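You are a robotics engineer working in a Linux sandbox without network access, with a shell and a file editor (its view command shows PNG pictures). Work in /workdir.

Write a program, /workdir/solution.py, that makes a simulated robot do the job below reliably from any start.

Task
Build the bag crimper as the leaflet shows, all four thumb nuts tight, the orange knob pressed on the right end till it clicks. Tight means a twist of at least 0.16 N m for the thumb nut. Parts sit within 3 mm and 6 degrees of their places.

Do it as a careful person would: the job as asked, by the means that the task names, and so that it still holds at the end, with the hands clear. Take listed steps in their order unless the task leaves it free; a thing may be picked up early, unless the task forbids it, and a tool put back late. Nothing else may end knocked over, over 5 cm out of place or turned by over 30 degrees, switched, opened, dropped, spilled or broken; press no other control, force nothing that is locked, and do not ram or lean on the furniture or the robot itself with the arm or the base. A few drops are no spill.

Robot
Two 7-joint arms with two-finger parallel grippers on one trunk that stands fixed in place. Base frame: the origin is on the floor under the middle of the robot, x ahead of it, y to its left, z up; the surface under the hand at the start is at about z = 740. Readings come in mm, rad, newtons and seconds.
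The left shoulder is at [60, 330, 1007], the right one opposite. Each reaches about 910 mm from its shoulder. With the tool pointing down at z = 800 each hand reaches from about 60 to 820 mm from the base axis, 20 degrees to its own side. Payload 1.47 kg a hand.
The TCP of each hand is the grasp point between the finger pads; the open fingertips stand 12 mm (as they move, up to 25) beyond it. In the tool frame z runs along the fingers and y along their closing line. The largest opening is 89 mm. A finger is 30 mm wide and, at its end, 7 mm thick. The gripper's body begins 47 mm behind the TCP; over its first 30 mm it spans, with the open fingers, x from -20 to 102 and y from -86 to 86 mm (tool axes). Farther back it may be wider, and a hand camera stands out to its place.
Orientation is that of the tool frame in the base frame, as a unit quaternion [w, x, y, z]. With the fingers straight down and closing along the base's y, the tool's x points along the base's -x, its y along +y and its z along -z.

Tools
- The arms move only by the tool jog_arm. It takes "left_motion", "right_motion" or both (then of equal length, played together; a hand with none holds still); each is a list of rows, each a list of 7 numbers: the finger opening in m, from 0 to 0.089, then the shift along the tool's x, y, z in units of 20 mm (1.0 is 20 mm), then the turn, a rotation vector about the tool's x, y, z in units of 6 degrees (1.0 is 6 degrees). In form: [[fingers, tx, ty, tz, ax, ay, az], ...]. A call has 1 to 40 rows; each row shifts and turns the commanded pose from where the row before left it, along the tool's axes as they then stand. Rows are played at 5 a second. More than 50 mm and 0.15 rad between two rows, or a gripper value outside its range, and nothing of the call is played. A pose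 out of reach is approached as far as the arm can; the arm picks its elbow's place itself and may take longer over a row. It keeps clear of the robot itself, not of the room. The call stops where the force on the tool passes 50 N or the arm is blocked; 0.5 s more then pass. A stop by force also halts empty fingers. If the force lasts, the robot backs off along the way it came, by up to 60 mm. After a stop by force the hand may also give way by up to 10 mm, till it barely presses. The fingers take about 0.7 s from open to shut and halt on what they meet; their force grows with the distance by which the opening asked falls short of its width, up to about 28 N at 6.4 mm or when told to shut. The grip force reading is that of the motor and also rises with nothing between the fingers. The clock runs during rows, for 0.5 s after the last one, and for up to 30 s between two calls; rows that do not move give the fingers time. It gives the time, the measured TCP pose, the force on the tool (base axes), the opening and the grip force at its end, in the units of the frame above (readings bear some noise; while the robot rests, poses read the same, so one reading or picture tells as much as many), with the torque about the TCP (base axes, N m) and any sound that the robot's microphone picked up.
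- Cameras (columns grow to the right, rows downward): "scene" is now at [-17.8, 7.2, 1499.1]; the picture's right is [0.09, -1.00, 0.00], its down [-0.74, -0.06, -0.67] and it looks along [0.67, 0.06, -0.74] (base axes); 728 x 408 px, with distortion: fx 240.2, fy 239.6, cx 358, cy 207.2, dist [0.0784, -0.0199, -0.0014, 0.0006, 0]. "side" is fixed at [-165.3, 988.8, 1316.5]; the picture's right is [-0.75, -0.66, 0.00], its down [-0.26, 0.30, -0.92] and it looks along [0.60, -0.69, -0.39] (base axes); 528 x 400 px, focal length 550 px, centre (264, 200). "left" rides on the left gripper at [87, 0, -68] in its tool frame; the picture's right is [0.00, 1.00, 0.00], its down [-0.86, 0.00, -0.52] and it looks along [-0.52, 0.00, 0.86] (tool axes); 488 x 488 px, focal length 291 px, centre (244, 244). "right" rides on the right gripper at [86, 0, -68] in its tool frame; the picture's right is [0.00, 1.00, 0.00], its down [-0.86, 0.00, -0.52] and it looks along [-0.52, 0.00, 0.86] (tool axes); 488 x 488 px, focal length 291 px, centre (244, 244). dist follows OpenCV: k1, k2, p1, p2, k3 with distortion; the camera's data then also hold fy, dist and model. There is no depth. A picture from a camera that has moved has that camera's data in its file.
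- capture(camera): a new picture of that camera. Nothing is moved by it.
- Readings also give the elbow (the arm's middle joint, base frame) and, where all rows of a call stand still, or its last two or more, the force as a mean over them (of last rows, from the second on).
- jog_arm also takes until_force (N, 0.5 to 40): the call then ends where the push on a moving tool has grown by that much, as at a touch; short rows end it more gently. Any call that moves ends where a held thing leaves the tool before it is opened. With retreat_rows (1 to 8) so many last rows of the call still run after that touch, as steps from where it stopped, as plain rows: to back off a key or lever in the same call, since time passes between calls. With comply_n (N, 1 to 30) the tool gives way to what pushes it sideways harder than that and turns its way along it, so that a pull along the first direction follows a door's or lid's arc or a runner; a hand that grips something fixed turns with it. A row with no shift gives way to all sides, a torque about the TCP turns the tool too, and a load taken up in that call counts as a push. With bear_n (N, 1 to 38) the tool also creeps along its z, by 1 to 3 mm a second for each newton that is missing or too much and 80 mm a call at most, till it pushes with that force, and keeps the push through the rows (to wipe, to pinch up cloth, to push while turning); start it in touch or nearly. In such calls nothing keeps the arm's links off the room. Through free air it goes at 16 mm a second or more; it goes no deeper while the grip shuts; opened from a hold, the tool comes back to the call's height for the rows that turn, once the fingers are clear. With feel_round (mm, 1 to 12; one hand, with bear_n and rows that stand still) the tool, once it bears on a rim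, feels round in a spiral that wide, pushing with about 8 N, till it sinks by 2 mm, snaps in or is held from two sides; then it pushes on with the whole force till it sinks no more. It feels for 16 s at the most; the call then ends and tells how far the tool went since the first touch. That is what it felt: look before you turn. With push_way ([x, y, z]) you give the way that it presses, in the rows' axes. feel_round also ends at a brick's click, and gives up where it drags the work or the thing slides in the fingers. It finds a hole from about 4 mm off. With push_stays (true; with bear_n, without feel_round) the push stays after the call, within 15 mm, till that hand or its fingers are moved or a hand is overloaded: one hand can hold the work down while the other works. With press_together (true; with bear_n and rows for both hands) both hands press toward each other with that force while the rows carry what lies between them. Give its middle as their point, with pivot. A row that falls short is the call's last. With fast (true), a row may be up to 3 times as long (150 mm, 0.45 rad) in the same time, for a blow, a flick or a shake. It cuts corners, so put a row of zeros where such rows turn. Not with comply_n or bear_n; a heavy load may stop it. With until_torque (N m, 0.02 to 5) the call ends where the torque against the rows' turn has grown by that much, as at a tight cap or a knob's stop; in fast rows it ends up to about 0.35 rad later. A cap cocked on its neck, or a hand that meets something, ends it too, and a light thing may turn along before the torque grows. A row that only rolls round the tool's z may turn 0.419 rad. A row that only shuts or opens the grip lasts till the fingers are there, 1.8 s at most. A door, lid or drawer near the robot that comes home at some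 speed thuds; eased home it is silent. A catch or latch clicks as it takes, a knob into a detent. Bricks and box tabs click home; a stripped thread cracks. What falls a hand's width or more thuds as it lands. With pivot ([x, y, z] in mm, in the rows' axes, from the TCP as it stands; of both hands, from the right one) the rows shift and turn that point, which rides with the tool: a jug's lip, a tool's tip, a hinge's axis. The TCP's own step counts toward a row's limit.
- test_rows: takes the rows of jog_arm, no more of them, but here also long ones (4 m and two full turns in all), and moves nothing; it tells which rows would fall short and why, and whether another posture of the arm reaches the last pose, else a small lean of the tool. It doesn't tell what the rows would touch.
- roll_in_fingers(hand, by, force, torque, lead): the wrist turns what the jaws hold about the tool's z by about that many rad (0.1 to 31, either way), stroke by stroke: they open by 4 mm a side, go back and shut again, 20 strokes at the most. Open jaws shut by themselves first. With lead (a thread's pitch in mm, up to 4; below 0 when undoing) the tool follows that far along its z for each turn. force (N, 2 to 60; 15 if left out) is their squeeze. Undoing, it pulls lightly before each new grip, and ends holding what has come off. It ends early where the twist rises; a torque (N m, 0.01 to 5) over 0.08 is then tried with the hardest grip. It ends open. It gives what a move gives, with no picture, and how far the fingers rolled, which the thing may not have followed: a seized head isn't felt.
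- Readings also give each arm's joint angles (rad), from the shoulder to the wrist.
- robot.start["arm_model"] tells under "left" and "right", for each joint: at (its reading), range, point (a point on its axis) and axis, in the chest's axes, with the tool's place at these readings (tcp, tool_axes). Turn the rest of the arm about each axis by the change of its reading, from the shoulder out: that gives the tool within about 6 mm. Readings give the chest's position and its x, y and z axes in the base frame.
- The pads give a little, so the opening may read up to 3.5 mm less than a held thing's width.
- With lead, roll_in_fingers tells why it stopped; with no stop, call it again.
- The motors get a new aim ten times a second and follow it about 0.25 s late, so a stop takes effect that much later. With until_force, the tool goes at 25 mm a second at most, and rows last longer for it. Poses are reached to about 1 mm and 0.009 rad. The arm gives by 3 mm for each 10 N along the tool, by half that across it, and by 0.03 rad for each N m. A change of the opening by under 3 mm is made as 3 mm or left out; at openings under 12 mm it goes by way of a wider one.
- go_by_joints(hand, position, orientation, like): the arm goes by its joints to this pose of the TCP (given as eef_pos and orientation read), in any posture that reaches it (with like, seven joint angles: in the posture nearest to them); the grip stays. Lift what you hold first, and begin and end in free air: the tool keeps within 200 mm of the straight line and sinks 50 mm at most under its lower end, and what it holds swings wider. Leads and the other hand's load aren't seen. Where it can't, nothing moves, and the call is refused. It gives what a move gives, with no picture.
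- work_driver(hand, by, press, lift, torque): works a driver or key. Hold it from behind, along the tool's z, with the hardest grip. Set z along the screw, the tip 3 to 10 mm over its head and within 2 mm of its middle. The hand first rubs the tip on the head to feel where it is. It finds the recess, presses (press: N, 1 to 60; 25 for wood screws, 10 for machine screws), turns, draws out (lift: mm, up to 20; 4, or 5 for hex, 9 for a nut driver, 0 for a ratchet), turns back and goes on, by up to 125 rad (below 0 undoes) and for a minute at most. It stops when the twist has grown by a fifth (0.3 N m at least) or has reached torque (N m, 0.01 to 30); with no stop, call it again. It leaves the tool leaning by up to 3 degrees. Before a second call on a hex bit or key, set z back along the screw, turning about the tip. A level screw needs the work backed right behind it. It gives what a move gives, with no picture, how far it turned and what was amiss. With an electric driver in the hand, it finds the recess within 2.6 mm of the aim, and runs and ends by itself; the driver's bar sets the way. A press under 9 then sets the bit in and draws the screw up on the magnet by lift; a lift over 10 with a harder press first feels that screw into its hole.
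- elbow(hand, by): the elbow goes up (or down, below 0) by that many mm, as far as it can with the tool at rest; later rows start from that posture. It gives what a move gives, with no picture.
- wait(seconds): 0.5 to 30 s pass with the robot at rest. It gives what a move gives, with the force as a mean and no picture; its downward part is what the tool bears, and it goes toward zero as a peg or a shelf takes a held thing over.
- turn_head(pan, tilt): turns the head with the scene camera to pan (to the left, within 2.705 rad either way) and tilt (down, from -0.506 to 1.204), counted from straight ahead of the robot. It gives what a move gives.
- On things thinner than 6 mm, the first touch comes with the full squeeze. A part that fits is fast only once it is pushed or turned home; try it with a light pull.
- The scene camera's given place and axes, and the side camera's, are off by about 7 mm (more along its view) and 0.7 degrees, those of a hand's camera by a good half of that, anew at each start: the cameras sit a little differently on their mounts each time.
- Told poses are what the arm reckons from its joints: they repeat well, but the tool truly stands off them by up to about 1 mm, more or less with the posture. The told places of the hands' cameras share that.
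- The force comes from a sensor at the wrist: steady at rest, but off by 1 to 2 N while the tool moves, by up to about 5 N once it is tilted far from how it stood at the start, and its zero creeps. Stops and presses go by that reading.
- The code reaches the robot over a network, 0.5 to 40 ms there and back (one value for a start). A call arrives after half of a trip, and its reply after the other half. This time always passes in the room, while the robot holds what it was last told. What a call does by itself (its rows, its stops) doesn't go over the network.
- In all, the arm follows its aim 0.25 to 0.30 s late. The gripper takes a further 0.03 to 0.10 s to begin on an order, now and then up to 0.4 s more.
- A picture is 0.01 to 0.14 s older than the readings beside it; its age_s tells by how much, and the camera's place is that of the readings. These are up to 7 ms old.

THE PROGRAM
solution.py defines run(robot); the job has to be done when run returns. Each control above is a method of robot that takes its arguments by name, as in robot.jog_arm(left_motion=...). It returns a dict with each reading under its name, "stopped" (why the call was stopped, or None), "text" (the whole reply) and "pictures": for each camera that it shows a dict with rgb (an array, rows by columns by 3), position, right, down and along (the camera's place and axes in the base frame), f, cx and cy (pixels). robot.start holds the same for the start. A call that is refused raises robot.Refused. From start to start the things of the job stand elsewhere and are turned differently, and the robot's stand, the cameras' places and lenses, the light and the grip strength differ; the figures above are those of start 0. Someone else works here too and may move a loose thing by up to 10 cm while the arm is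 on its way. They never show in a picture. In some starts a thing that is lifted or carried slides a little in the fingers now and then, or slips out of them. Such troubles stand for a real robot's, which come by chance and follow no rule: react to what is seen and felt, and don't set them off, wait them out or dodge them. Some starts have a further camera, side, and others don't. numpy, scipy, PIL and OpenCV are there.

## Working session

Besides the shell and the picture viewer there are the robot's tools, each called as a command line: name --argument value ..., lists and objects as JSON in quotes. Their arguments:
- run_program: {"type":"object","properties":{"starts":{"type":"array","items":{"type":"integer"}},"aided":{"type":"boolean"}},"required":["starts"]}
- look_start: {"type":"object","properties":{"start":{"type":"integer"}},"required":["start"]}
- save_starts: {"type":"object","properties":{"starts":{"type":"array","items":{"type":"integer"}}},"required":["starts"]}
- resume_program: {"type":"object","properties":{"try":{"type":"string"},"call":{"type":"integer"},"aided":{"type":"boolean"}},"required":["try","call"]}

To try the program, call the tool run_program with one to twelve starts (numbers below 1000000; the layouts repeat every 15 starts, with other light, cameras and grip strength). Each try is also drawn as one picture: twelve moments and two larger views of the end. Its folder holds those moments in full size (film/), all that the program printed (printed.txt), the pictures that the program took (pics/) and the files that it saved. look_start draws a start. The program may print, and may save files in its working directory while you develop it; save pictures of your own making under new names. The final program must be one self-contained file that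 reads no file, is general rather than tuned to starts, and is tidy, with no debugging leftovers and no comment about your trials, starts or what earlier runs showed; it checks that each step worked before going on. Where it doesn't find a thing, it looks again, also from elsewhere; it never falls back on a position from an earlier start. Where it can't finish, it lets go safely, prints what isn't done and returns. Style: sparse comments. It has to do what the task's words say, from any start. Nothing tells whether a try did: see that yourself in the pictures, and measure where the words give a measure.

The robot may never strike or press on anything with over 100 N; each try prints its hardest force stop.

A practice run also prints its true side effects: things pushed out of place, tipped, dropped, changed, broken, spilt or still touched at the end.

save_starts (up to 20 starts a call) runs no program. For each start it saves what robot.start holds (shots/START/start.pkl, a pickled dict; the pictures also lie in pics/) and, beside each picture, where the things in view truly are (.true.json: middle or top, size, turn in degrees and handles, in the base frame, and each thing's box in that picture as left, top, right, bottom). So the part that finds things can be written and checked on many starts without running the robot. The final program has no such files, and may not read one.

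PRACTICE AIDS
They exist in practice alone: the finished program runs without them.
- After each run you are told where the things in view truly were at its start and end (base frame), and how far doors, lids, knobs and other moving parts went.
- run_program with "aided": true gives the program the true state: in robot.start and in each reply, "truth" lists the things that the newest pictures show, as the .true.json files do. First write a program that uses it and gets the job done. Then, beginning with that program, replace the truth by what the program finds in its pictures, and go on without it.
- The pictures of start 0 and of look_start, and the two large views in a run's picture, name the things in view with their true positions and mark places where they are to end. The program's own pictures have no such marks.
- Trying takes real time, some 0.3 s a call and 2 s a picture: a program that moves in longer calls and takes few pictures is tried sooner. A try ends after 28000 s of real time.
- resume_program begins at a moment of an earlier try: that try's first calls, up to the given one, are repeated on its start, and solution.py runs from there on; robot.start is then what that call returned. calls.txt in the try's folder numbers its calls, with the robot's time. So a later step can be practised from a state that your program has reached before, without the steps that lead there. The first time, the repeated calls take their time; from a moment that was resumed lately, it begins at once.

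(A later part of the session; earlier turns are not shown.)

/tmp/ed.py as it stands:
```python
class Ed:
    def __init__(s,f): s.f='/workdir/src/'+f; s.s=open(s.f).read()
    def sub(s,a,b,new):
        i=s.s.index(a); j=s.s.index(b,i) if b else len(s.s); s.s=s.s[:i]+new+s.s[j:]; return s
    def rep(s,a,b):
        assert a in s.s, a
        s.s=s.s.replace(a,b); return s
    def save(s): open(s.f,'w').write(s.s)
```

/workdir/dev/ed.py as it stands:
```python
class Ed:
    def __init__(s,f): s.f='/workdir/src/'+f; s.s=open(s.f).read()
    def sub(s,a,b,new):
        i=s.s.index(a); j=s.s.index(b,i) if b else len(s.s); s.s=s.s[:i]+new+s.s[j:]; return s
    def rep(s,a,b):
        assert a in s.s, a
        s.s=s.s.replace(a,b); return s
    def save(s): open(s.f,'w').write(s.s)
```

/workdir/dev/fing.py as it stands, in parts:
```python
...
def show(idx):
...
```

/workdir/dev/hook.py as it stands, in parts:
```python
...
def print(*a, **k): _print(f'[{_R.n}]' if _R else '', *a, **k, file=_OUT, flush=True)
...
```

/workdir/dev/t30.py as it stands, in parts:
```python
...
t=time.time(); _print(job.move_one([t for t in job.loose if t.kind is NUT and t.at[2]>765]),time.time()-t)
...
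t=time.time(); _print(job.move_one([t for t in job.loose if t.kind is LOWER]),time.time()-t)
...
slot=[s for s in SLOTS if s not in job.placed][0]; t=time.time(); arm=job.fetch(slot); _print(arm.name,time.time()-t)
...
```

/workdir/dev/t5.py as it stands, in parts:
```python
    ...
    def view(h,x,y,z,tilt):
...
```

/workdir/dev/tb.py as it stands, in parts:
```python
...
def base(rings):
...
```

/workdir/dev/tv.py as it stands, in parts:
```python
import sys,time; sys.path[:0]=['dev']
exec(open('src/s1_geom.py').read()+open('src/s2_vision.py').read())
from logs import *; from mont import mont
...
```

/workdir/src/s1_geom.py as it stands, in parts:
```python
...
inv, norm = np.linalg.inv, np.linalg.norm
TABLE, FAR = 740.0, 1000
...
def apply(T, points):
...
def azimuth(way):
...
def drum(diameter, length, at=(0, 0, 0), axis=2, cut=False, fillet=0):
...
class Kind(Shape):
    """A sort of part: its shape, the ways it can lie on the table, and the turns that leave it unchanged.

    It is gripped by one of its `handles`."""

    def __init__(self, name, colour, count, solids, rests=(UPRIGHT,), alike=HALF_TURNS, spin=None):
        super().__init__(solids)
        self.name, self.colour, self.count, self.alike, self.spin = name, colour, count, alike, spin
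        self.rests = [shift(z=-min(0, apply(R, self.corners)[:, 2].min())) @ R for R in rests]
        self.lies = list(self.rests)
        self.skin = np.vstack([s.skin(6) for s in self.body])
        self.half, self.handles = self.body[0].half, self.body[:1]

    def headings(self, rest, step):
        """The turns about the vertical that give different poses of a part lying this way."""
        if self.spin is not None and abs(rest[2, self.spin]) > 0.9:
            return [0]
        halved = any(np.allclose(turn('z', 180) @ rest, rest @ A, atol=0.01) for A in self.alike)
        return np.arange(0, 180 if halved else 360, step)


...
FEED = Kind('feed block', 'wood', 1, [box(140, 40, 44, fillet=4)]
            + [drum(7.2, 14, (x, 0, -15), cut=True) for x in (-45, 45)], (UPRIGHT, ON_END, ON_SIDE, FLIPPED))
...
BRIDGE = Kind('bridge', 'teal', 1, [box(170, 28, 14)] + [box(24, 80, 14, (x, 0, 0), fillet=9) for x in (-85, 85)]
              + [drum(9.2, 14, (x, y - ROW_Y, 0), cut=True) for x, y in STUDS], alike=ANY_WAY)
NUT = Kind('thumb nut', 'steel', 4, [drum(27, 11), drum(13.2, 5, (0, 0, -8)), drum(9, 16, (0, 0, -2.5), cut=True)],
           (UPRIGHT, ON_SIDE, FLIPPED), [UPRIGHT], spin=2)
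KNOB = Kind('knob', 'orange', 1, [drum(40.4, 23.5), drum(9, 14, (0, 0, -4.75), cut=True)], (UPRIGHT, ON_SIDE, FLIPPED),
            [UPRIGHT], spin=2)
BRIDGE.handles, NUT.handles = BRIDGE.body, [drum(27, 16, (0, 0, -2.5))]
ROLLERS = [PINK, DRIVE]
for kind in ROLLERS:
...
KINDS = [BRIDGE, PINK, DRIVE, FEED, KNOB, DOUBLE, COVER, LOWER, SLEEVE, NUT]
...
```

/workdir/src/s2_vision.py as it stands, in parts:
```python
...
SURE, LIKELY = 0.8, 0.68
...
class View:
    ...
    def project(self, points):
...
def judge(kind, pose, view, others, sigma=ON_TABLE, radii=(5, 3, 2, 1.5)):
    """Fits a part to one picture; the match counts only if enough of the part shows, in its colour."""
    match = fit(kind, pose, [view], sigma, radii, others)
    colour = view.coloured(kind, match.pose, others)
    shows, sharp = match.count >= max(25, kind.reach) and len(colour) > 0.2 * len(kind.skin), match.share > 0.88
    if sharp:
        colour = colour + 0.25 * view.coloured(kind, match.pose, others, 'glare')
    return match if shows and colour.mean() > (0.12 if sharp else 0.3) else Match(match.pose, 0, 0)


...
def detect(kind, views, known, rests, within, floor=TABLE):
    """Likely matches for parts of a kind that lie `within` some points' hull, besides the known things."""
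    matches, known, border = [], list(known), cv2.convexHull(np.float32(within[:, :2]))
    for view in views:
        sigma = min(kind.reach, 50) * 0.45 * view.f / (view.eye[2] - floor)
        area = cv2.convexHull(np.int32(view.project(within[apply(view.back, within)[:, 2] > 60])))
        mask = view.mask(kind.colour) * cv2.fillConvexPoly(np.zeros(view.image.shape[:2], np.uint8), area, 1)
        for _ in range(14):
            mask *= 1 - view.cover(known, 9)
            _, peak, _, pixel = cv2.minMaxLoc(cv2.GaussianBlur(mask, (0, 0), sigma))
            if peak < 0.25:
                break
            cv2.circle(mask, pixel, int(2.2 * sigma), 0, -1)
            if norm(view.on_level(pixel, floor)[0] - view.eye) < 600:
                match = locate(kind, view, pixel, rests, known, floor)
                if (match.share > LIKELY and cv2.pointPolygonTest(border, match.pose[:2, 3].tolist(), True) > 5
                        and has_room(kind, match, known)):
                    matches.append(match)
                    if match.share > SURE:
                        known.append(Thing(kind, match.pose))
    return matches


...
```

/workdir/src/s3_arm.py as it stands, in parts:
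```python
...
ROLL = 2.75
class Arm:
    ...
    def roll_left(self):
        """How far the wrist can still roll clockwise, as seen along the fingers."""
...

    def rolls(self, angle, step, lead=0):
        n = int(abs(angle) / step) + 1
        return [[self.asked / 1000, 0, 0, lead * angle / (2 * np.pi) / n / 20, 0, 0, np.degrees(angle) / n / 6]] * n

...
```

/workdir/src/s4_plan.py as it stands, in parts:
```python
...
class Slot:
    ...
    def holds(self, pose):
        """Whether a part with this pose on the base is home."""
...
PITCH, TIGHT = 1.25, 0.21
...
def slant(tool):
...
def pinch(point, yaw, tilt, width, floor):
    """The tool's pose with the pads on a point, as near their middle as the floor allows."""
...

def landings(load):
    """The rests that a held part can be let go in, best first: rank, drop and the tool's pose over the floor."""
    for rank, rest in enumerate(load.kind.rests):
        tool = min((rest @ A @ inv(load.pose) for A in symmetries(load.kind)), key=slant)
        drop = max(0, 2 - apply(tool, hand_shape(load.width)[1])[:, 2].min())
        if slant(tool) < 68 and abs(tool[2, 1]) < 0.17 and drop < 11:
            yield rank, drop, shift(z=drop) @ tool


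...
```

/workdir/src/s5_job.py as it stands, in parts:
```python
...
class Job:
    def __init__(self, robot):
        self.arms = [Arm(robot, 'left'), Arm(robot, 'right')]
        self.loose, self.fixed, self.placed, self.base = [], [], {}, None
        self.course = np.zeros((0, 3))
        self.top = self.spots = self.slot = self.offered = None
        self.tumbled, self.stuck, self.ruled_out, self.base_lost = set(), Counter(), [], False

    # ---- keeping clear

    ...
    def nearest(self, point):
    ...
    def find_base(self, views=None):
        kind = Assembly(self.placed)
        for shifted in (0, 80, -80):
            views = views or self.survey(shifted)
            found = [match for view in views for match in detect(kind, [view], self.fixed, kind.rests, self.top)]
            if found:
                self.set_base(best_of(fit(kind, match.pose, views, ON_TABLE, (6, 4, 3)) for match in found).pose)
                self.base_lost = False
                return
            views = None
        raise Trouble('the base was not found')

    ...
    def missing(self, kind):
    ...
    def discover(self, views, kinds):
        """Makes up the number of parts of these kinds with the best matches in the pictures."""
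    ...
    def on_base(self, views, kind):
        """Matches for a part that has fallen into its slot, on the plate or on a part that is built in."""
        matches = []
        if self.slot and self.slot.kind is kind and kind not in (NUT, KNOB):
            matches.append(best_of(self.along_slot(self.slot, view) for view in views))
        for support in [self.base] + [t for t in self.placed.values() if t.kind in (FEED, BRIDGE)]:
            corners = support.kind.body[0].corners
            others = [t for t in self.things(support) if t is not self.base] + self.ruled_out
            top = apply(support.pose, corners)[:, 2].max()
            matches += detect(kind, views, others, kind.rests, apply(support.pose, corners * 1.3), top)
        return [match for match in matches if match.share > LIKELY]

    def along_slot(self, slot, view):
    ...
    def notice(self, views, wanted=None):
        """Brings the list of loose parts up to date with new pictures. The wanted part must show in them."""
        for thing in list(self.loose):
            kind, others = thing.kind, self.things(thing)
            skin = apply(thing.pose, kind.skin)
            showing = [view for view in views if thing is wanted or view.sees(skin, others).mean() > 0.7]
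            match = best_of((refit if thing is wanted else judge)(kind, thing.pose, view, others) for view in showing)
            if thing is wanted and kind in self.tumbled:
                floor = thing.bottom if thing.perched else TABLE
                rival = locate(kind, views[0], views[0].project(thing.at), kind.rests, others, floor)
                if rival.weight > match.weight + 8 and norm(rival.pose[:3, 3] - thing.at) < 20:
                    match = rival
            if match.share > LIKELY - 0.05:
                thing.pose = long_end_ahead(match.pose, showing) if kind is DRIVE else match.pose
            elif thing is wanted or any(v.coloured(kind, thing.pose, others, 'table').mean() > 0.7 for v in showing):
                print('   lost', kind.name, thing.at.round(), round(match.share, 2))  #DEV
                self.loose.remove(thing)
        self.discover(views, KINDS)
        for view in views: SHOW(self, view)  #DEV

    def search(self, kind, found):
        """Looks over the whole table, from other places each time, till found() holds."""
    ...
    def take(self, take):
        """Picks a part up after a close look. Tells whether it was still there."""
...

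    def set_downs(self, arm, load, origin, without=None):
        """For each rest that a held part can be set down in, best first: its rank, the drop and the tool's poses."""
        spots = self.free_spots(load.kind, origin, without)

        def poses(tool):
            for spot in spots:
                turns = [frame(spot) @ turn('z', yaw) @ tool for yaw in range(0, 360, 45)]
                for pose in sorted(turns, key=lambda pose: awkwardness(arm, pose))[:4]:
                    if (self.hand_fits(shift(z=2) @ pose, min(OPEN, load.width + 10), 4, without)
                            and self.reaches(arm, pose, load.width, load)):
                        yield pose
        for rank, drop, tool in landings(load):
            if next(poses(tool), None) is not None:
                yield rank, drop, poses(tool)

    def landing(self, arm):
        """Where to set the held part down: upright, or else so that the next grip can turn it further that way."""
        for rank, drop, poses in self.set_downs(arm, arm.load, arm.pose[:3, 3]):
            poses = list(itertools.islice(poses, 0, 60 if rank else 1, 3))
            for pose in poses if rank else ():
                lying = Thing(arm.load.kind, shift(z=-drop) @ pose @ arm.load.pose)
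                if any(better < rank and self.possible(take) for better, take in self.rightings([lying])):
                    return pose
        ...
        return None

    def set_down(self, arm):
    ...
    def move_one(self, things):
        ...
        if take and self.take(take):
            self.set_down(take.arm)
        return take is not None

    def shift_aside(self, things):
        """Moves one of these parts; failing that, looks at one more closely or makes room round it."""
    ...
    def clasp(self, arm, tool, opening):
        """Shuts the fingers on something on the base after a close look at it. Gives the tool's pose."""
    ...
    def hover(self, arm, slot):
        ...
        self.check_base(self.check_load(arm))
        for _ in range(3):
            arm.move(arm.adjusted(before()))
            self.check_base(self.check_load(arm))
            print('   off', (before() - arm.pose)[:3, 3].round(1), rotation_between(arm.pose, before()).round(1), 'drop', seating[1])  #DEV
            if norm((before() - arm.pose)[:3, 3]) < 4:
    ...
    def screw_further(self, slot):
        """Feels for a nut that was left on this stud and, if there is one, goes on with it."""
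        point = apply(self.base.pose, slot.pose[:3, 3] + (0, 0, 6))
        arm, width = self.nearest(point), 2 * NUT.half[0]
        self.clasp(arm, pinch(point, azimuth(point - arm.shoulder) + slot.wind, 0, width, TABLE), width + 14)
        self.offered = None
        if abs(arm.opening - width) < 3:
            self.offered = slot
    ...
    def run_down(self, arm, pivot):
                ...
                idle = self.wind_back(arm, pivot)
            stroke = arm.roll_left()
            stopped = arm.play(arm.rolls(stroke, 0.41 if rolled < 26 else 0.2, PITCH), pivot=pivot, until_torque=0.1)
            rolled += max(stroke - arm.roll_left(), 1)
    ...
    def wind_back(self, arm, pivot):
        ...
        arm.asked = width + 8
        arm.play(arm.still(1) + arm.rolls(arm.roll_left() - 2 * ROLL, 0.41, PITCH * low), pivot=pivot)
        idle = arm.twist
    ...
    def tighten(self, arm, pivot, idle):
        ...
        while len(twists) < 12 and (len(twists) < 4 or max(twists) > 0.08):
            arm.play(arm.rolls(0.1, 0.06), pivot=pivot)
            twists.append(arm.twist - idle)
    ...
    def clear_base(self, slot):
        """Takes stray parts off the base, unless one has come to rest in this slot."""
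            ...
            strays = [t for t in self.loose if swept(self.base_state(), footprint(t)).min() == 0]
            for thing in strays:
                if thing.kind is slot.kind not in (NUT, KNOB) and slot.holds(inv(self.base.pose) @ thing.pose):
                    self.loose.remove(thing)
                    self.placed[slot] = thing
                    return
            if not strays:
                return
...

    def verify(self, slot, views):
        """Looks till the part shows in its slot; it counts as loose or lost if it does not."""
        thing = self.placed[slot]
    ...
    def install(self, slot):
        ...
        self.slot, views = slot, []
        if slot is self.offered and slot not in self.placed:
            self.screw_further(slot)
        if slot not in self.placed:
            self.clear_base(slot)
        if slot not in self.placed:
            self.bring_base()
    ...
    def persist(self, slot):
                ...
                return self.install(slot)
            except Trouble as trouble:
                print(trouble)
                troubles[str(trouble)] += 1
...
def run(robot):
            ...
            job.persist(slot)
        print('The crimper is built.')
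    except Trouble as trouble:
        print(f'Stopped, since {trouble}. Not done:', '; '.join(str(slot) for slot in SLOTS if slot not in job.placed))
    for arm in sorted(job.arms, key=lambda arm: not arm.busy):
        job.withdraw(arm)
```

```bash
cd /workdir && F='base fit|   load |   off |turned|seated|down \[|twists|on stud|felt|caught|pressed'; grep -vE "$F" runs/020_start58/dev.txt | awk '/DROP thumb/{p=1} p' | cut -c1-170 | head -16; echo; grep -vE "$F|stop stopped" runs/020_start59/dev.txt | awk '/DROP thumb/{p=1} p' | grep -E "found|maybe" | cut -c1-130 | head -30
```

```text
[485]    DROP thumb nut at -85, 50 [-88.  24. 195.]
[486] the thumb nut was let go for practice
[489] SLOT thumb nut at -85, 50
[494]    stop stopped in row 7 (right hand): the force on the tool changed by as muc [-0.4 -0.5  0.6] [-0.4 -0.4 -9.5]
[494] the fingers met something on the base
[498]    found thumb nut [487. -30. 880.] 0 [0. 0. 1.] 0.93
[498] SLOT thumb nut at -85, 50
[502]    stop stopped in row 7 (right hand): the force on the tool changed by as muc [-0.2 -0.6  0.7] [-0.5 -0.3 -9.3]
[502] the fingers met something on the base
[506] SLOT thumb nut at -85, 50
[510]    stop stopped in row 7 (right hand): the force on the tool changed by as muc [-0.1 -0.5  0.8] [-0.1 -0.5 -9.4]
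[510] the fingers met something on the base
[514] SLOT thumb nut at -85, 50
[518]    stop stopped in row 7 (right hand): the force on the tool changed by as muc [-0.5 -0.6  1. ] [-0.7 -0.1 -9.7]
[518] the fingers met something on the base
[522] SLOT thumb nut at -85, 50

[883]    maybe thumb nut [575. 120. 772.] 77 [ 0.  1. -0.] 0.68
[914]    maybe thumb nut [442. -21. 772.] 105 [0. 1. 0.] 0.72
[945]    found thumb nut [475.  91. 772.] 13 [-0.  1.  0.] 0.8
[974]    maybe thumb nut [602. -79. 772.] -99 [0. 1. 0.] 0.74
[1007]    maybe thumb nut [602. -80. 772.] -99 [-0.  1.  0.] 0.76
[1040]    found thumb nut [525. 103. 772.] 14 [-0.  1.  0.] 0.81
[1074]    maybe thumb nut [578. 109. 772.] 79 [0. 1. 0.] 0.71
[1077]    found thumb nut [501.  95. 772.] 14 [ 0.  1. -0.] 0.81
[1111]    maybe thumb nut [585.   6. 772.] -74 [-0.  1.  0.] 0.73
[1142]    maybe thumb nut [817. -13. 754.] -7 [0. 1. 0.] 0.79
[1180]    maybe thumb nut [575. 119. 772.] 78 [ 0.  1. -0.] 0.75
[1211]    maybe thumb nut [602. -79. 772.] -100 [-0.  1. -0.] 0.74
[1246]    maybe thumb nut [575. 119. 772.] 79 [ 0.  1. -0.] 0.76
[1249]    found thumb nut [556. 102. 772.] -72 [-0.  1. -0.] 0.81
[1251]    maybe thumb nut [506.  97. 772.] 21 [-0.  1. -0.] 0.72
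[1257]    maybe thumb nut [564.  78. 772.] -64 [-0.  1. -0.] 0.68
[1290]    found thumb nut [ 649. -422.  754.] 88 [ 0.  1. -0.] 0.8
[1326]    maybe thumb nut [463. 105. 772.] -162 [0. 1. 0.] 0.73
[1359]    maybe thumb nut [570. 125. 772.] 78 [ 0.  1. -0.] 0.71
[1362]    maybe thumb nut [537. 121. 772.] -166 [-0.  1. -0.] 0.74
[1364]    maybe thumb nut [604. -24. 772.] 104 [-0.  1.  0.] 0.79
[1394]    maybe thumb nut [476.  91. 772.] 14 [-0.  1.  0.] 0.79
[1400]    maybe thumb nut [ 795. -191.  745.] 0 [-0. -0. -1.] 0.7
[1430]    maybe thumb nut [426. 102. 772.] 93 [-0.  1.  0.] 0.73
[1461]    maybe thumb nut [602. -79. 772.] -101 [0. 1. 0.] 0.7
[1470]    maybe thumb nut [571. -97. 772.] -165 [-0.  1. -0.] 0.72
[1477]    maybe thumb nut [618. -71. 772.] 95 [ 0.  1. -0.] 0.68
[1486]    maybe thumb nut [598. -50. 772.] -68 [-0.  1.  0.] 0.69
[1492]    maybe thumb nut [612. -40. 772.] 108 [-0.  1.  0.] 0.68
[1523]    maybe thumb nut [477.  91. 772.] -167 [-0.  1. -0.] 0.74
```

```bash
cd /workdir && cat > /tmp/e1.py <<'E'
from ed import Ed
(Ed('s1_geom.py')
 .rep("    It is gripped by one of its `handles`.\"\"\"", "    It is gripped by one of its `handles`, and counts as seen if at least `telling` of its edge points show.\"\"\"")
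 .rep("        self.half, self.handles = self.body[0].half, self.body[:1]\n",
      "        self.half, self.handles, self.telling = self.body[0].half, self.body[:1], max(25, self.reach)\n")
 .rep("BRIDGE.handles, NUT.handles = BRIDGE.body, [drum(27, 16, (0, 0, -2.5))]\n",
      "BRIDGE.handles, NUT.handles, FEED.telling = BRIDGE.body, [drum(27, 16, (0, 0, -2.5))], 45\n")
 .save())
(Ed('s2_vision.py')
 .rep("match.count >= max(25, kind.reach) and", "match.count >= kind.telling and")
 .rep("""        area = cv2.convexHull(np.int32(view.project(within[apply(view.back, within)[:, 2] > 60])))
""", """        ahead = within[apply(view.back, within)[:, 2] > 60]
        if len(ahead) < 3:
            continue
        area = cv2.convexHull(np.int32(view.project(ahead)))
""").save())
(Ed('s3_arm.py')
 .rep("""    def rolls(self, angle, step, lead=0):
        n = int(abs(angle) / step) + 1
""", """    def rolls(self, angle, step, pivot, lead=0):
        \"\"\"Rows that roll the tool. Long steps are only allowed about its own axis.\"\"\"
        n = int(abs(angle) / (step if norm(pivot) < 2.5 else min(step, 0.148))) + 1
""").save())
(Ed('s4_plan.py')
 .rep("def landings(load):", "def landings(load, leeway=0):")
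 .rep("if slant(tool) < 68 and abs(tool[2, 1]) < 0.17 and drop < 11:", "if slant(tool) < 68 + leeway and abs(tool[2, 1]) < 0.17 and drop < 11 + leeway:")
 .save())
(Ed('s5_job.py')
 .rep("""        self.tumbled, self.stuck, self.ruled_out, self.base_lost = set(), Counter(), [], False
""", """        self.tumbled, self.stuck, self.ruled_out, self.base_lost = set(), Counter(), [], False
        self.shifts = itertools.cycle((0, 80, -80))
""")
 .rep("        return [match for match in matches if match.share > LIKELY]\n",
      "        return [match for match in matches if match.share > (SURE if kind is NUT else LIKELY)]\n")
 .rep("""                self.loose.remove(thing)
        self.discover(views, KINDS)
""", """                self.loose.remove(thing)
                self.ruled_out += [thing] * (thing.perched and kind is NUT)
        self.discover(views, KINDS)
""")
 .rep("""        for shifted in (0, 80, -80):
            if not found():
                behind_base""", """        for _ in range(3):
            if not found():
                shifted = next(self.shifts)
                behind_base""")
 .rep("def set_downs(self, arm, load, origin, without=None):", "def set_downs(self, arm, load, origin, without=None, leeway=0):")
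 .rep("        for rank, drop, tool in landings(load):\n", "        for rank, drop, tool in landings(load, leeway):\n")
 .rep("self.set_downs(arm, arm.load, arm.pose[:3, 3]):", "self.set_downs(arm, arm.load, arm.pose[:3, 3], leeway=3):")
 .rep("""            self.set_down(take.arm)
        return take is not None
""", """            self.set_down(take.arm)
            take.arm.barred.append(take.tool)
        return take is not None
""")
 .rep("arm.rolls(stroke, 0.41 if rolled < 26 else 0.2, PITCH), pivot=pivot, until_torque=0.1)",
      "arm.rolls(stroke, step, pivot, PITCH), pivot=pivot, until_torque=0.1)")
 .rep("            stroke = arm.roll_left()\n", "            stroke, step = arm.roll_left(), 0.41 if rolled < 26 else 0.2\n")
 .rep("- 2 * ROLL, 0.41, PITCH * low)", "- 2 * ROLL, 0.41, pivot, PITCH * low)")
 .rep("arm.rolls(0.1, 0.06)", "arm.rolls(0.1, 0.06, pivot)")
 .rep("""        point = apply(self.base.pose, slot.pose[:3, 3] + (0, 0, 6))
        arm, width = self.nearest(point), 2 * NUT.half[0]
        self.clasp(arm, pinch(point, azimuth(point - arm.shoulder) + slot.wind, 0, width, TABLE), width + 14)
        self.offered = None
""", """        if slot is not self.offered:
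            return
        point, self.offered = apply(self.base.pose, slot.pose[:3, 3] + (0, 0, 6)), None
        arm, width = self.nearest(point), 2 * NUT.half[0]
        self.clasp(arm, pinch(point, azimuth(point - arm.shoulder) + slot.wind, 0, width, TABLE), width + 14)
""")
 .rep("""            for thing in strays:
                if thing.kind is slot.kind not in (NUT, KNOB) and slot.holds(inv(self.base.pose) @ thing.pose):
                    self.loose.remove(thing)
                    self.placed[slot] = thing
                    return
""", """            for thing in (t for t in strays if t.kind is slot.kind):
                pose = inv(self.base.pose) @ thing.pose
                if slot.kind is NUT and norm((pose - slot.pose)[:3, 3]) < 14:
                    self.loose.remove(thing)
                    self.offered = slot
                    return self.screw_further(slot)
                if slot.kind is not KNOB and slot.holds(pose):
                    self.placed[slot] = thing
                    return self.loose.remove(thing)
""")
 .rep("""    def verify(self, slot, views):
""", """    def find_fallen(self, slot):
        self.search(slot.kind, lambda: slot.kind not in self.tumbled or self.missing(slot.kind) <= 0)

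    def verify(self, slot, views):
""")
 .rep("""        if slot is self.offered and slot not in self.placed:
            self.screw_further(slot)
        if slot not in self.placed:
            self.clear_base(slot)
""", """        for step in (self.clear_base, self.screw_further, self.find_fallen, self.clear_base):
            if slot not in self.placed:
                step(slot)
""")
 .rep("""    except Trouble as trouble:
        print(f'Stopped, since {trouble}.""", """    except Exception as trouble:
        print(f'Stopped, since {trouble}.""")
 .rep("""        print('The crimper is built.')
    except Exception as trouble:
""", """        print('The crimper is built.')
    except Exception as trouble:
        print(_tb.format_exc()[-900:] * (not isinstance(trouble, Trouble)))  #DEV
""")
 .save())
E
PYTHONPATH=dev python /tmp/e1.py && python build.py dev/x10.py && python dev/t41.py 2>&1 | tail -6 | cut -c1-200; python dev/t30.py 2>&1 | tail -14 | cut -c1-200
```

```text
1838 lines
TAKE left double bearing [340. -41. 765.] hd -45 slant 30 76.0 89
DOWN [ 322. -146.  764.] hd -90 slant 60 [ 0.  0. -1.] 0.2
TAKE right double bearing [ 322. -162.  775.] hd -0 slant 0 18.0 42.0
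DOWN [ 322. -162.  775.] hd 45 slant 0 [-0.  0. -1.] 0.2
TAKE right double bearing [ 322. -162.  775.] hd 45 slant 0 18.0 42.0
DOWN [ 322. -162.  775.] hd 45 slant 0 [ 0.  0. -1.] 0.2
TAKE right thumb nut [597. -68. 788.] hd 24 slant 15 27.0 36.0
DOWN [ 418. -162.  770.] hd 109 slant 15 [0. 1. 0.] 2.7
True 6.9155895709991455
TAKE left lower bearing [911. 175. 765.] hd -16 slant 60 76.0 89
DOWN [ 665. -169.  765.] hd -13 slant 60 [-0. -0.  1.] 0.2
True 5.980952739715576
TAKE left thumb nut [540. -42. 769.] hd -75 slant 60 27.0 51.0
DOWN [546.   4. 771.] hd -90 slant 30 [-0. -1. -0.] 2.1
TAKE left thumb nut [546.  38. 769.] hd -90 slant 60 27.0 51.0
DOWN [559.  35. 771.] hd 30 slant 30 [ 0. -0.  1.] 0.2
TAKE left thumb nut [546.  27. 768.] hd -30 slant 0 27.0 51.0
left 4.109417676925659
[22]    maybe thumb nut [607. -34. 754.] -105 [0. 1. 0.] 0.69
[('knob', array([ 503., -463.,  752.])), ('thumb nut', array([607., -34., 754.]))] 13.53075385093689
```

run_program --starts '[55,56,58,59,47,48,50,52]' --aided true

```text
start 55: the program ran to its end; ended at 105 s after 51 calls; force stops 0; side effects: none; picture: runs/021_start55/film.png
truly, at the start (base frame, mm): crimper base middle [642.0, -245.0, 810.0], turned -101.0 degrees; feed block middle [545.0, 16.0, 762.0], turned -108.0 degrees; lower bearing middle [575.0, -90.0, 755.0], turned -98.0 degrees; lower bearing middle [409.0, -130.0, 755.0], turned 50.0 degrees; double bearing middle [587.0, 215.0, 755.0], turned -163.0 degrees; double bearing middle [807.0, 103.0, 755.0], turned 82.0 degrees; bearing cover middle [511.0, 195.0, 749.0], turned 164.0 degrees; bearing cover middle [894.0, 91.0, 749.0], turned 176.0 degrees; long axle roller middle [608.0, -419.0, 764.0], turned -88.0 degrees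; pink roller middle [622.0, -481.0, 764.0], turned -88.0 degrees; spring sleeve middle [723.0, 155.0, 750.0], turned -89.0 degrees; spring sleeve middle [560.0, 130.0, 750.0], turned 38.0 degrees; spring sleeve middle [409.0, -47.0, 750.0], turned -126.0 degrees; spring sleeve middle [633.0, -12.0, 750.0], turned 107.0 degrees; crimper bridge middle [606.0, -648.0, 747.0], turned 37.0 degrees; thumb nut middle [641.0, 103.0, 748.0], turned -88.0 degrees
truly, at the end (base frame, mm): crimper base middle [642.0, -245.0, 810.0], turned -101.0 degrees; feed block middle [545.0, 16.0, 762.0], turned -108.0 degrees; lower bearing middle [402.0, -232.0, 755.0], turned -90.0 degrees; lower bearing middle [409.0, -130.0, 755.0], turned 50.0 degrees; double bearing middle [587.0, 215.0, 755.0], turned -163.0 degrees; double bearing middle [807.0, 103.0, 755.0], turned 82.0 degrees; bearing cover middle [511.0, 195.0, 749.0], turned 164.0 degrees; bearing cover middle [894.0, 91.0, 749.0], turned 176.0 degrees; long axle roller middle [608.0, -419.0, 764.0], turned -88.0 degrees; pink roller middle [622.0, -481.0, 764.0], turned -88.0 degrees; spring sleeve middle [723.0, 155.0, 750.0], turned -89.0 degrees; spring sleeve middle [630.0, 156.0, 750.0], turned 61.0 degrees; spring sleeve middle [409.0, -47.0, 750.0], turned -126.0 degrees; spring sleeve middle [633.0, -12.0, 750.0], turned 107.0 degrees; crimper bridge middle [606.0, -648.0, 747.0], turned 37.0 degrees; thumb nut middle [641.0, 103.0, 748.0], turned -88.0 degrees

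[50] Stopped, since can't multiply sequence by non-int of type 'numpy.bool'. Not done: lower bearing at -85, 2
[51] END sim 104.6 real 183 cpu 27

start 56: the program ran to its end; ended at 1468 s after 552 calls; force stops 0; side effects: none; picture: runs/021_start56/film.png
truly, at the start (base frame, mm): crimper base middle [636.0, -138.0, 810.0], turned 84.0 degrees; feed block middle [420.0, -97.0, 762.0], turned -143.0 degrees; lower bearing middle [440.0, -6.0, 755.0], turned 98.0 degrees; lower bearing middle [755.0, 12.0, 755.0], turned 177.0 degrees; double bearing middle [490.0, 328.0, 755.0], turned 138.0 degrees; double bearing middle [709.0, 301.0, 755.0], turned 162.0 degrees; bearing cover middle [586.0, 282.0, 749.0], turned -129.0 degrees; bearing cover middle [612.0, 148.0, 749.0], turned 85.0 degrees; long axle roller middle [601.0, -319.0, 764.0], turned -104.0 degrees; pink roller middle [599.0, -383.0, 764.0], turned -104.0 degrees; spring sleeve middle [393.0, 135.0, 750.0], turned -144.0 degrees; spring sleeve middle [509.0, 240.0, 750.0], turned -89.0 degrees; spring sleeve middle [499.0, 108.0, 750.0], turned 27.0 degrees; spring sleeve middle [768.0, 224.0, 750.0], turned -150.0 degrees; crimper bridge middle [824.0, -510.0, 747.0], turned 147.0 degrees; thumb nut middle [708.0, 97.0, 748.0], turned -56.0 degrees
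truly, at the end (base frame, mm): crimper base middle [562.0, -42.0, 810.0], turned 71.0 degrees; feed block middle [360.0, -9.0, 762.0], turned 45.0 degrees; lower bearing middle [514.0, -116.0, 773.0], turned 71.0 degrees; lower bearing middle [568.0, 46.0, 773.0], turned 72.0 degrees; double bearing middle [513.0, -116.0, 803.0], turned 71.0 degrees; double bearing middle [568.0, 46.0, 803.0], turned 71.0 degrees; bearing cover middle [513.0, -116.0, 827.0], turned -109.0 degrees; bearing cover middle [568.0, 46.0, 827.0], turned 71.0 degrees; long axle roller middle [545.0, -24.0, 787.0], turned 161.0 degrees; pink roller middle [541.0, -33.0, 817.0], turned -19.0 degrees; spring sleeve middle [393.0, 135.0, 750.0], turned -144.0 degrees; spring sleeve middle [509.0, 240.0, 750.0], turned -89.0 degrees; spring sleeve middle [499.0, 108.0, 750.0], turned 27.0 degrees; spring sleeve middle [768.0, 224.0, 750.0], turned -150.0 degrees; crimper bridge middle [824.0, -510.0, 747.0], turned 147.0 degrees; thumb nut middle [708.0, 97.0, 748.0], turned -56.0 degrees
[546]  set down feed block [360. -10. 762.] [-0. -0.  1.] slant 1
[549]    stop stopped in row 8 (right hand): the force on the tool changed by as muc [-0.4  0.  -1.3] [ 0.4 -0
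[552] END sim 1467.7 real 5835 cpu 92

start 58: the program ran to its end; ended at 515 s after 278 calls; force stops 0; side effects: none; picture: runs/021_start58/film.png
truly, at the start (base frame, mm): crimper base middle [652.0, -134.0, 810.0], turned -97.0 degrees; feed block middle [454.0, -46.0, 762.0], turned 163.0 degrees; lower bearing middle [380.0, 274.0, 755.0], turned 2.0 degrees; lower bearing middle [392.0, 74.0, 755.0], turned -13.0 degrees; double bearing middle [562.0, 76.0, 755.0], turned -149.0 degrees; double bearing middle [664.0, 128.0, 755.0], turned 1.0 degrees; bearing cover middle [836.0, 199.0, 749.0], turned 94.0 degrees; bearing cover middle [478.0, 145.0, 749.0], turned -51.0 degrees; long axle roller middle [640.0, -308.0, 764.0], turned -98.0 degrees; pink roller middle [643.0, -371.0, 764.0], turned -98.0 degrees; spring sleeve middle [630.0, 15.0, 750.0], turned -66.0 degrees; spring sleeve middle [543.0, 197.0, 750.0], turned 105.0 degrees; spring sleeve middle [741.0, 121.0, 750.0], turned -51.0 degrees; spring sleeve middle [628.0, 373.0, 750.0], turned -47.0 degrees; crimper bridge middle [718.0, -569.0, 747.0], turned -103.0 degrees; thumb nut middle [588.0, 219.0, 748.0], turned 23.0 degrees
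truly, at the end (base frame, mm): crimper base middle [428.0, -101.0, 810.0], turned -109.0 degrees; feed block middle [407.0, -93.0, 780.0], turned 71.0 degrees; lower bearing middle [477.0, -28.0, 773.0], turned 70.0 degrees; lower bearing middle [422.0, -188.0, 773.0], turned 71.0 degrees; double bearing middle [478.0, -28.0, 803.0], turned -109.0 degrees; double bearing middle [422.0, -188.0, 803.0], turned 71.0 degrees; bearing cover middle [421.0, -188.0, 827.0], turned 71.0 degrees; bearing cover middle [478.0, -28.0, 827.0], turned -109.0 degrees; long axle roller middle [445.0, -120.0, 787.0], turned -19.0 degrees; pink roller middle [450.0, -108.0, 817.0], turned -19.0 degrees; spring sleeve middle [699.0, 78.0, 750.0], turned -66.0 degrees; spring sleeve middle [546.0, -14.0, 750.0], turned 42.0 degrees; spring sleeve middle [741.0, 121.0, 750.0], turned -51.0 degrees; spring sleeve middle [504.0, -37.0, 846.0], turned -82.0 degrees; crimper bridge middle [718.0, -569.0, 747.0], turned -103.0 degrees; thumb nut middle [588.0, 219.0, 748.0], turned 23.0 degrees

[277] Stopped, since can't multiply sequence by non-int of type 'numpy.bool'. Not done: spring sleeve at -85,
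[278] END sim 515.2 real 844 cpu 44

start 59: the program ran to its end; ended at 377 s after 220 calls; force stops 0; side effects: none; picture: runs/021_start59/film.png
truly, at the start (base frame, mm): crimper base middle [659.0, -206.0, 810.0], turned -90.0 degrees; feed block middle [507.0, -267.0, 762.0], turned 96.0 degrees; lower bearing middle [414.0, -318.0, 755.0], turned 139.0 degrees; lower bearing middle [795.0, 92.0, 755.0], turned -169.0 degrees; double bearing middle [564.0, 146.0, 755.0], turned -119.0 degrees; double bearing middle [765.0, -174.0, 755.0], turned -1.0 degrees; bearing cover middle [450.0, -148.0, 749.0], turned -104.0 degrees; bearing cover middle [300.0, -88.0, 749.0], turned -61.0 degrees; long axle roller middle [562.0, -424.0, 764.0], turned -71.0 degrees; pink roller middle [594.0, -479.0, 764.0], turned -71.0 degrees; spring sleeve middle [530.0, -162.0, 750.0], turned -133.0 degrees; spring sleeve middle [656.0, -45.0, 750.0], turned 21.0 degrees; spring sleeve middle [488.0, -91.0, 750.0], turned -2.0 degrees; spring sleeve middle [597.0, 64.0, 750.0], turned -67.0 degrees; crimper bridge middle [709.0, -652.0, 747.0], turned -98.0 degrees; thumb nut middle [673.0, 48.0, 748.0], turned -126.0 degrees
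truly, at the end (base frame, mm): crimper base middle [513.0, -10.0, 810.0], turned -77.0 degrees; feed block middle [360.0, -462.0, 762.0], turned -45.0 degrees; lower bearing middle [614.0, 93.0, 749.0], turned -69.0 degrees; lower bearing middle [516.0, 78.0, 773.0], turned -78.0 degrees; double bearing middle [564.0, 146.0, 755.0], turned -119.0 degrees; double bearing middle [765.0, -174.0, 755.0], turned -1.0 degrees; bearing cover middle [341.0, -151.0, 749.0], turned -45.0 degrees; bearing cover middle [300.0, -88.0, 749.0], turned -61.0 degrees; long axle roller middle [562.0, -424.0, 764.0], turned -71.0 degrees; pink roller middle [594.0, -479.0, 764.0], turned -71.0 degrees; spring sleeve middle [403.0, -190.0, 750.0], turned -143.0 degrees; spring sleeve middle [402.0, -248.0, 750.0], turned 21.0 degrees; spring sleeve middle [444.0, -229.0, 750.0], turned -1.0 degrees; spring sleeve middle [635.0, 61.0, 750.0], turned -64.0 degrees; crimper bridge middle [709.0, -652.0, 747.0], turned -98.0 degrees; thumb nut middle [673.0, 48.0, 748.0], turned -126.0 degrees
[218]
[218] Stopped, since the fingers met something at the lower bearing. Not done: lower bearing at 85, 22; long a
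[220] END sim 377.0 real 519 cpu 47

start 47: the program ran to its end; ended at 1842 s after 992 calls; force stops 0; side effects: press nut1 on the floor; picture: runs/021_start47/film.png
truly, at the start (base frame, mm): crimper base middle [735.0, -137.0, 810.0], turned -86.0 degrees; feed block middle [543.0, -217.0, 762.0], turned 166.0 degrees; lower bearing middle [420.0, -93.0, 755.0], turned 126.0 degrees; lower bearing middle [428.0, 180.0, 755.0], turned 67.0 degrees; double bearing middle [592.0, -4.0, 755.0], turned 68.0 degrees; double bearing middle [377.0, 35.0, 755.0], turned -68.0 degrees; bearing cover middle [684.0, 115.0, 749.0], turned -123.0 degrees; bearing cover middle [590.0, 311.0, 749.0], turned -56.0 degrees; long axle roller middle [696.0, -303.0, 764.0], turned -79.0 degrees; pink roller middle [719.0, -362.0, 764.0], turned -79.0 degrees; spring sleeve middle [798.0, 56.0, 750.0], turned 113.0 degrees; spring sleeve middle [526.0, -64.0, 750.0], turned -69.0 degrees; spring sleeve middle [691.0, 36.0, 750.0], turned -33.0 degrees; spring sleeve middle [721.0, 300.0, 750.0], turned 16.0 degrees; crimper bridge middle [665.0, -566.0, 747.0], turned 55.0 degrees; thumb nut middle [588.0, 149.0, 748.0], turned -121.0 degrees
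truly, at the end (base frame, mm): crimper base middle [528.0, -6.0, 810.0], turned -103.0 degrees; feed block middle [507.0, -1.0, 780.0], turned 77.0 degrees; lower bearing middle [532.0, -94.0, 773.0], turned 77.0 degrees; lower bearing middle [568.0, 73.0, 773.0], turned 77.0 degrees; double bearing middle [569.0, 73.0, 803.0], turned 77.0 degrees; double bearing middle [532.0, -94.0, 803.0], turned -103.0 degrees; bearing cover middle [569.0, 72.0, 827.0], turned -103.0 degrees; bearing cover middle [532.0, -94.0, 827.0], turned 77.0 degrees; long axle roller middle [547.0, -22.0, 787.0], turned -12.0 degrees; pink roller middle [550.0, -11.0, 817.0], turned -13.0 degrees; spring sleeve middle [504.0, -88.0, 846.0], turned 84.0 degrees; spring sleeve middle [596.0, 67.0, 846.0], turned -67.0 degrees; spring sleeve middle [542.0, 79.0, 846.0], turned -62.0 degrees; spring sleeve middle [559.0, -100.0, 846.0], turned -23.0 degrees; crimper bridge middle [550.0, -10.0, 863.0], turned 78.0 degrees; thumb nut middle [596.0, 66.0, 879.0], turned -56.0 degrees

[991] Stopped, since can't multiply sequence by non-int of type 'numpy.bool'. Not done: thumb nut at 85, -6; k
[992] END sim 1842.3 real 3905 cpu 373

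start 48: the program ran to its end; ended at 168 s after 95 calls; force stops 0; side effects: none; picture: runs/021_start48/film.png
truly, at the start (base frame, mm): crimper base middle [663.0, -195.0, 810.0], turned -100.0 degrees; feed block middle [400.0, -325.0, 762.0], turned -19.0 degrees; lower bearing middle [741.0, -11.0, 755.0], turned 156.0 degrees; lower bearing middle [415.0, 79.0, 755.0], turned -113.0 degrees; double bearing middle [563.0, 346.0, 755.0], turned 99.0 degrees; double bearing middle [670.0, 292.0, 755.0], turned -157.0 degrees; bearing cover middle [362.0, 209.0, 749.0], turned -86.0 degrees; bearing cover middle [776.0, 197.0, 749.0], turned 171.0 degrees; long axle roller middle [615.0, -360.0, 764.0], turned -90.0 degrees; pink roller middle [627.0, -422.0, 764.0], turned -90.0 degrees; spring sleeve middle [539.0, 187.0, 750.0], turned -168.0 degrees; spring sleeve middle [422.0, 17.0, 750.0], turned -95.0 degrees; spring sleeve middle [736.0, 93.0, 750.0], turned -104.0 degrees; spring sleeve middle [384.0, 170.0, 750.0], turned 174.0 degrees; crimper bridge middle [731.0, -568.0, 747.0], turned -101.0 degrees; thumb nut middle [634.0, 124.0, 748.0], turned -63.0 degrees
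truly, at the end (base frame, mm): crimper base middle [543.0, -28.0, 810.0], turned -110.0 degrees; feed block middle [400.0, -325.0, 762.0], turned -19.0 degrees; lower bearing middle [593.0, 45.0, 773.0], turned 70.0 degrees; lower bearing middle [356.0, 50.0, 755.0], turned -109.0 degrees; double bearing middle [563.0, 346.0, 755.0], turned 99.0 degrees; double bearing middle [670.0, 292.0, 755.0], turned -157.0 degrees; bearing cover middle [362.0, 209.0, 749.0], turned -86.0 degrees; bearing cover middle [776.0, 197.0, 749.0], turned 171.0 degrees; long axle roller middle [615.0, -360.0, 764.0], turned -90.0 degrees; pink roller middle [627.0, -422.0, 764.0], turned -90.0 degrees; spring sleeve middle [539.0, 187.0, 750.0], turned -168.0 degrees; spring sleeve middle [422.0, 17.0, 750.0], turned -95.0 degrees; spring sleeve middle [736.0, 93.0, 750.0], turned -104.0 degrees; spring sleeve middle [384.0, 170.0, 750.0], turned 174.0 degrees; crimper bridge middle [731.0, -568.0, 747.0], turned -101.0 degrees; thumb nut middle [634.0, 124.0, 748.0], turned -63.0 degrees

[94] Stopped, since can't multiply sequence by non-int of type 'numpy.bool'. Not done: lower bearing at 85, 22
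[95] END sim 168.2 real 264 cpu 25

start 50: the program ran to its end; ended at 515 s after 293 calls; force stops 0; side effects: none; picture: runs/021_start50/film.png
truly, at the start (base frame, mm): crimper base middle [689.0, -55.0, 810.0], turned -92.0 degrees; feed block middle [545.0, -44.0, 762.0], turned 71.0 degrees; lower bearing middle [682.0, 179.0, 755.0], turned -159.0 degrees; lower bearing middle [580.0, 138.0, 755.0], turned 102.0 degrees; double bearing middle [431.0, -70.0, 755.0], turned -80.0 degrees; double bearing middle [789.0, 491.0, 755.0], turned -76.0 degrees; bearing cover middle [563.0, 258.0, 749.0], turned -171.0 degrees; bearing cover middle [719.0, 423.0, 749.0], turned 179.0 degrees; long axle roller middle [670.0, -230.0, 764.0], turned -88.0 degrees; pink roller middle [684.0, -292.0, 764.0], turned -88.0 degrees; spring sleeve middle [366.0, 400.0, 750.0], turned 79.0 degrees; spring sleeve middle [747.0, 227.0, 750.0], turned -38.0 degrees; spring sleeve middle [599.0, 498.0, 750.0], turned 50.0 degrees; spring sleeve middle [644.0, 251.0, 750.0], turned 41.0 degrees; crimper bridge middle [903.0, -373.0, 747.0], turned 19.0 degrees; thumb nut middle [711.0, 330.0, 748.0], turned 55.0 degrees
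truly, at the end (base frame, mm): crimper base middle [504.0, -34.0, 810.0], turned -108.0 degrees; feed block middle [483.0, -28.0, 780.0], turned 72.0 degrees; lower bearing middle [500.0, -122.0, 773.0], turned -108.0 degrees; lower bearing middle [552.0, 40.0, 773.0], turned 72.0 degrees; double bearing middle [552.0, 40.0, 803.0], turned -108.0 degrees; double bearing middle [500.0, -122.0, 803.0], turned -108.0 degrees; bearing cover middle [552.0, 40.0, 827.0], turned 72.0 degrees; bearing cover middle [500.0, -122.0, 827.0], turned 72.0 degrees; long axle roller middle [522.0, -53.0, 787.0], turned -18.0 degrees; pink roller middle [526.0, -42.0, 817.0], turned -18.0 degrees; spring sleeve middle [616.0, 65.0, 750.0], turned 62.0 degrees; spring sleeve middle [747.0, 227.0, 750.0], turned -38.0 degrees; spring sleeve middle [578.0, 31.0, 846.0], turned 2.0 degrees; spring sleeve middle [673.0, 186.0, 750.0], turned 43.0 degrees; crimper bridge middle [903.0, -373.0, 747.0], turned 19.0 degrees; thumb nut middle [711.0, 330.0, 748.0], turned 55.0 degrees

[292] Stopped, since can't multiply sequence by non-int of type 'numpy.bool'. Not done: spring sleeve at -85,
[293] END sim 515.2 real 853 cpu 42

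start 52: the program ran to its end; ended at 215 s after 117 calls; force stops 0; side effects: none; picture: runs/021_start52/film.png
truly, at the start (base frame, mm): crimper base middle [513.0, -125.0, 810.0], turned 1.0 degrees; feed block middle [438.0, -320.0, 762.0], turned 71.0 degrees; lower bearing middle [516.0, 34.0, 755.0], turned 17.0 degrees; lower bearing middle [683.0, -147.0, 755.0], turned -43.0 degrees; double bearing middle [595.0, 19.0, 755.0], turned -15.0 degrees; double bearing middle [647.0, 408.0, 755.0], turned 117.0 degrees; bearing cover middle [683.0, 76.0, 749.0], turned -133.0 degrees; bearing cover middle [518.0, 114.0, 749.0], turned 74.0 degrees; long axle roller middle [614.0, -288.0, 764.0], turned -69.0 degrees; pink roller middle [648.0, -341.0, 764.0], turned -69.0 degrees; spring sleeve middle [839.0, 84.0, 750.0], turned 111.0 degrees; spring sleeve middle [360.0, 168.0, 750.0], turned -54.0 degrees; spring sleeve middle [755.0, 179.0, 750.0], turned -143.0 degrees; spring sleeve middle [493.0, 277.0, 750.0], turned 173.0 degrees; crimper bridge middle [778.0, -500.0, 747.0], turned -149.0 degrees; thumb nut middle [589.0, 206.0, 748.0], turned 58.0 degrees
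truly, at the end (base frame, mm): crimper base middle [430.0, -80.0, 810.0], turned -76.0 degrees; feed block middle [406.0, -390.0, 762.0], turned 0.0 degrees; lower bearing middle [615.0, -181.0, 755.0], turned -93.0 degrees; lower bearing middle [432.0, 8.0, 773.0], turned -76.0 degrees; double bearing middle [595.0, 19.0, 755.0], turned -15.0 degrees; double bearing middle [647.0, 408.0, 755.0], turned 117.0 degrees; bearing cover middle [683.0, 76.0, 749.0], turned -133.0 degrees; bearing cover middle [518.0, 114.0, 749.0], turned 74.0 degrees; long axle roller middle [614.0, -288.0, 764.0], turned -69.0 degrees; pink roller middle [648.0, -341.0, 764.0], turned -69.0 degrees; spring sleeve middle [839.0, 84.0, 750.0], turned 111.0 degrees; spring sleeve middle [360.0, 168.0, 750.0], turned -54.0 degrees; spring sleeve middle [755.0, 179.0, 750.0], turned -143.0 degrees; spring sleeve middle [493.0, 277.0, 750.0], turned 173.0 degrees; crimper bridge middle [778.0, -500.0, 747.0], turned -149.0 degrees; thumb nut middle [589.0, 206.0, 748.0], turned 58.0 degrees

[116] Stopped, since can't multiply sequence by non-int of type 'numpy.bool'. Not done: lower bearing at 85, 2
[117] END sim 214.9 real 321 cpu 32
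```

```bash
cd /workdir && cat > /tmp/e2.py <<'E'
from ed import Ed
(Ed('s5_job.py')
 .rep("""                self.ruled_out += [thing] * (thing.perched and kind is NUT)
""", """                if thing.perched and kind is NUT:
                    self.ruled_out.append(thing)
""").save())
E
PYTHONPATH=dev python /tmp/e2.py; F='base fit|   load |   off |turned|seated|down \[|twists|on stud|felt|pressed'; grep -vE "$F|stop stopped" runs/021_start56/dev.txt | awk '/DROP feed/{p=1} p' | cut -c1-130 | head -40; echo; grep -vE "$F" runs/021_start59/dev.txt | awk '/DROP/{p=1} p' | cut -c1-170 | head -24
```

```text
[279]    DROP feed block at 0, -22 [ 48.   2. 210.]
[280] the feed block was let go for practice
[283] SLOT feed block at 0, -22
[311]    found feed block [644. -50. 760.] 129 [-0.  1. -0.] 0.82
[313]  take right feed block [649. -50. 760.] slant 0 open 68.0 load [-0.   0.  23.4]
[318]  set down feed block [360. -10. 762.] [0. 1. 0.] slant 10
[325]  take right feed block [359.  -9. 760.] slant 30 open 68.0 load [-5.   0.  22.1]
[327] the fingers met something at the feed block
[331] SLOT feed block at 0, -22
[333]  take right feed block [384. -10. 760.] slant 30 open 68.0 load [-5.   0.  22.1]
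[338]  set down feed block [360. -10. 810.] [1. 0. 0.] slant 60
[345]  take right feed block [362. -10. 810.] slant 30 open 64.0 load [30.   0.  65.9]
[350]  set down feed block [360. -10. 762.] [-0. -0.  1.] slant 60
[357]  take right feed block [360. -11. 762.] slant 0 open 64.0 load [ 0.   0.  25.9]
[366]    caught at 11.7 of 12
[368]    caught at 11.8 of 12
[370]    caught at 11.6 of 12
[372]    caught at 11.5 of 12
[374]    caught at 11.4 of 12
[376] the feed block at 0, -22 did not go in
[378]  set down feed block [360. -10. 762.] [-0.  0.  1.] slant 0
[383] SLOT feed block at 0, -22
[385]  take right feed block [360. -10. 762.] slant 0 open 64.0 load [ 0.   0.  25.9]
[394]    caught at 11.3 of 12
[396]    caught at 11.4 of 12
[398]    caught at 11.0 of 12
[400]    caught at 11.2 of 12
[402]    caught at 10.9 of 12
[404] the feed block at 0, -22 did not go in
[406]  set down feed block [360. -10. 762.] [-0. -0.  1.] slant 1
[411] SLOT feed block at 0, -22
[413]  take right feed block [361. -10. 762.] slant 0 open 64.0 load [ 0.   0.  25.9]
[422]    caught at 11.3 of 12
[424]    caught at 11.3 of 12
[426]    caught at 11.0 of 12
[428]    caught at 11.0 of 12
[430]    caught at 10.9 of 12
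[432] the feed block at 0, -22 did not go in
[434]  set down feed block [360. -10. 762.] [-0.  0.  1.] slant 0
[439] SLOT feed block at 0, -22

[133]    DROP lower bearing at -85, 22 [-92.  65. 200.]
[134] the lower bearing was let go for practice
[137]    found lower bearing [614.  94. 749.] -173 [ 0.  1. -0.] 0.91
[137] SLOT lower bearing at -85, 22
[140]  take left lower bearing [795.  91. 755.] slant 45 open 42.0 load [-4.4 -0.  19.1]
[145]  set down lower bearing [690. 177. 755.] [ 0. -0.  1.] slant 45
[152]  take left lower bearing [689. 177. 755.] slant 0 open 42.0 load [ 0.  0. 20.]
[166] SLOT lower bearing at 85, 22
[168]  take left lower bearing [612.  93. 749.] slant 0 open 54.0 load [-10.    0.   18.7]
[170]    stop stopped in row 8 (left hand): the force on the tool changed by as much [-0.3  0.   1.7] [ -0.6   0.9 -13.4]
[170] the fingers met something at the lower bearing
[174] SLOT lower bearing at 85, 22
[176]  take left lower bearing [612.  92. 749.] slant 0 open 54.0 load [-20.    0.   18.7]
[178]    stop stopped in row 8 (left hand): the force on the tool changed by as much [ 0.  -0.1  1. ] [ -0.7   1.5 -13.7]
[178] the fingers met something at the lower bearing
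[182] SLOT lower bearing at 85, 22
[184]  take left lower bearing [612.  92. 749.] slant 0 open 54.0 load [-20.    0.   18.7]
[186]    stop stopped in row 8 (left hand): the force on the tool changed by as much [-0.2  0.2  1.7] [ -0.6   0.5 -13.2]
[186] the fingers met something at the lower bearing
[190] SLOT lower bearing at 85, 22
[192]  take left lower bearing [612.  92. 749.] slant 0 open 54.0 load [-20.    0.   18.7]
[194]    stop stopped in row 8 (left hand): the force on the tool changed by as much [-0.2 -0.4  0.5] [ -0.8   1.  -13.5]
[194] the fingers met something at the lower bearing
[198] SLOT lower bearing at 85, 22
```

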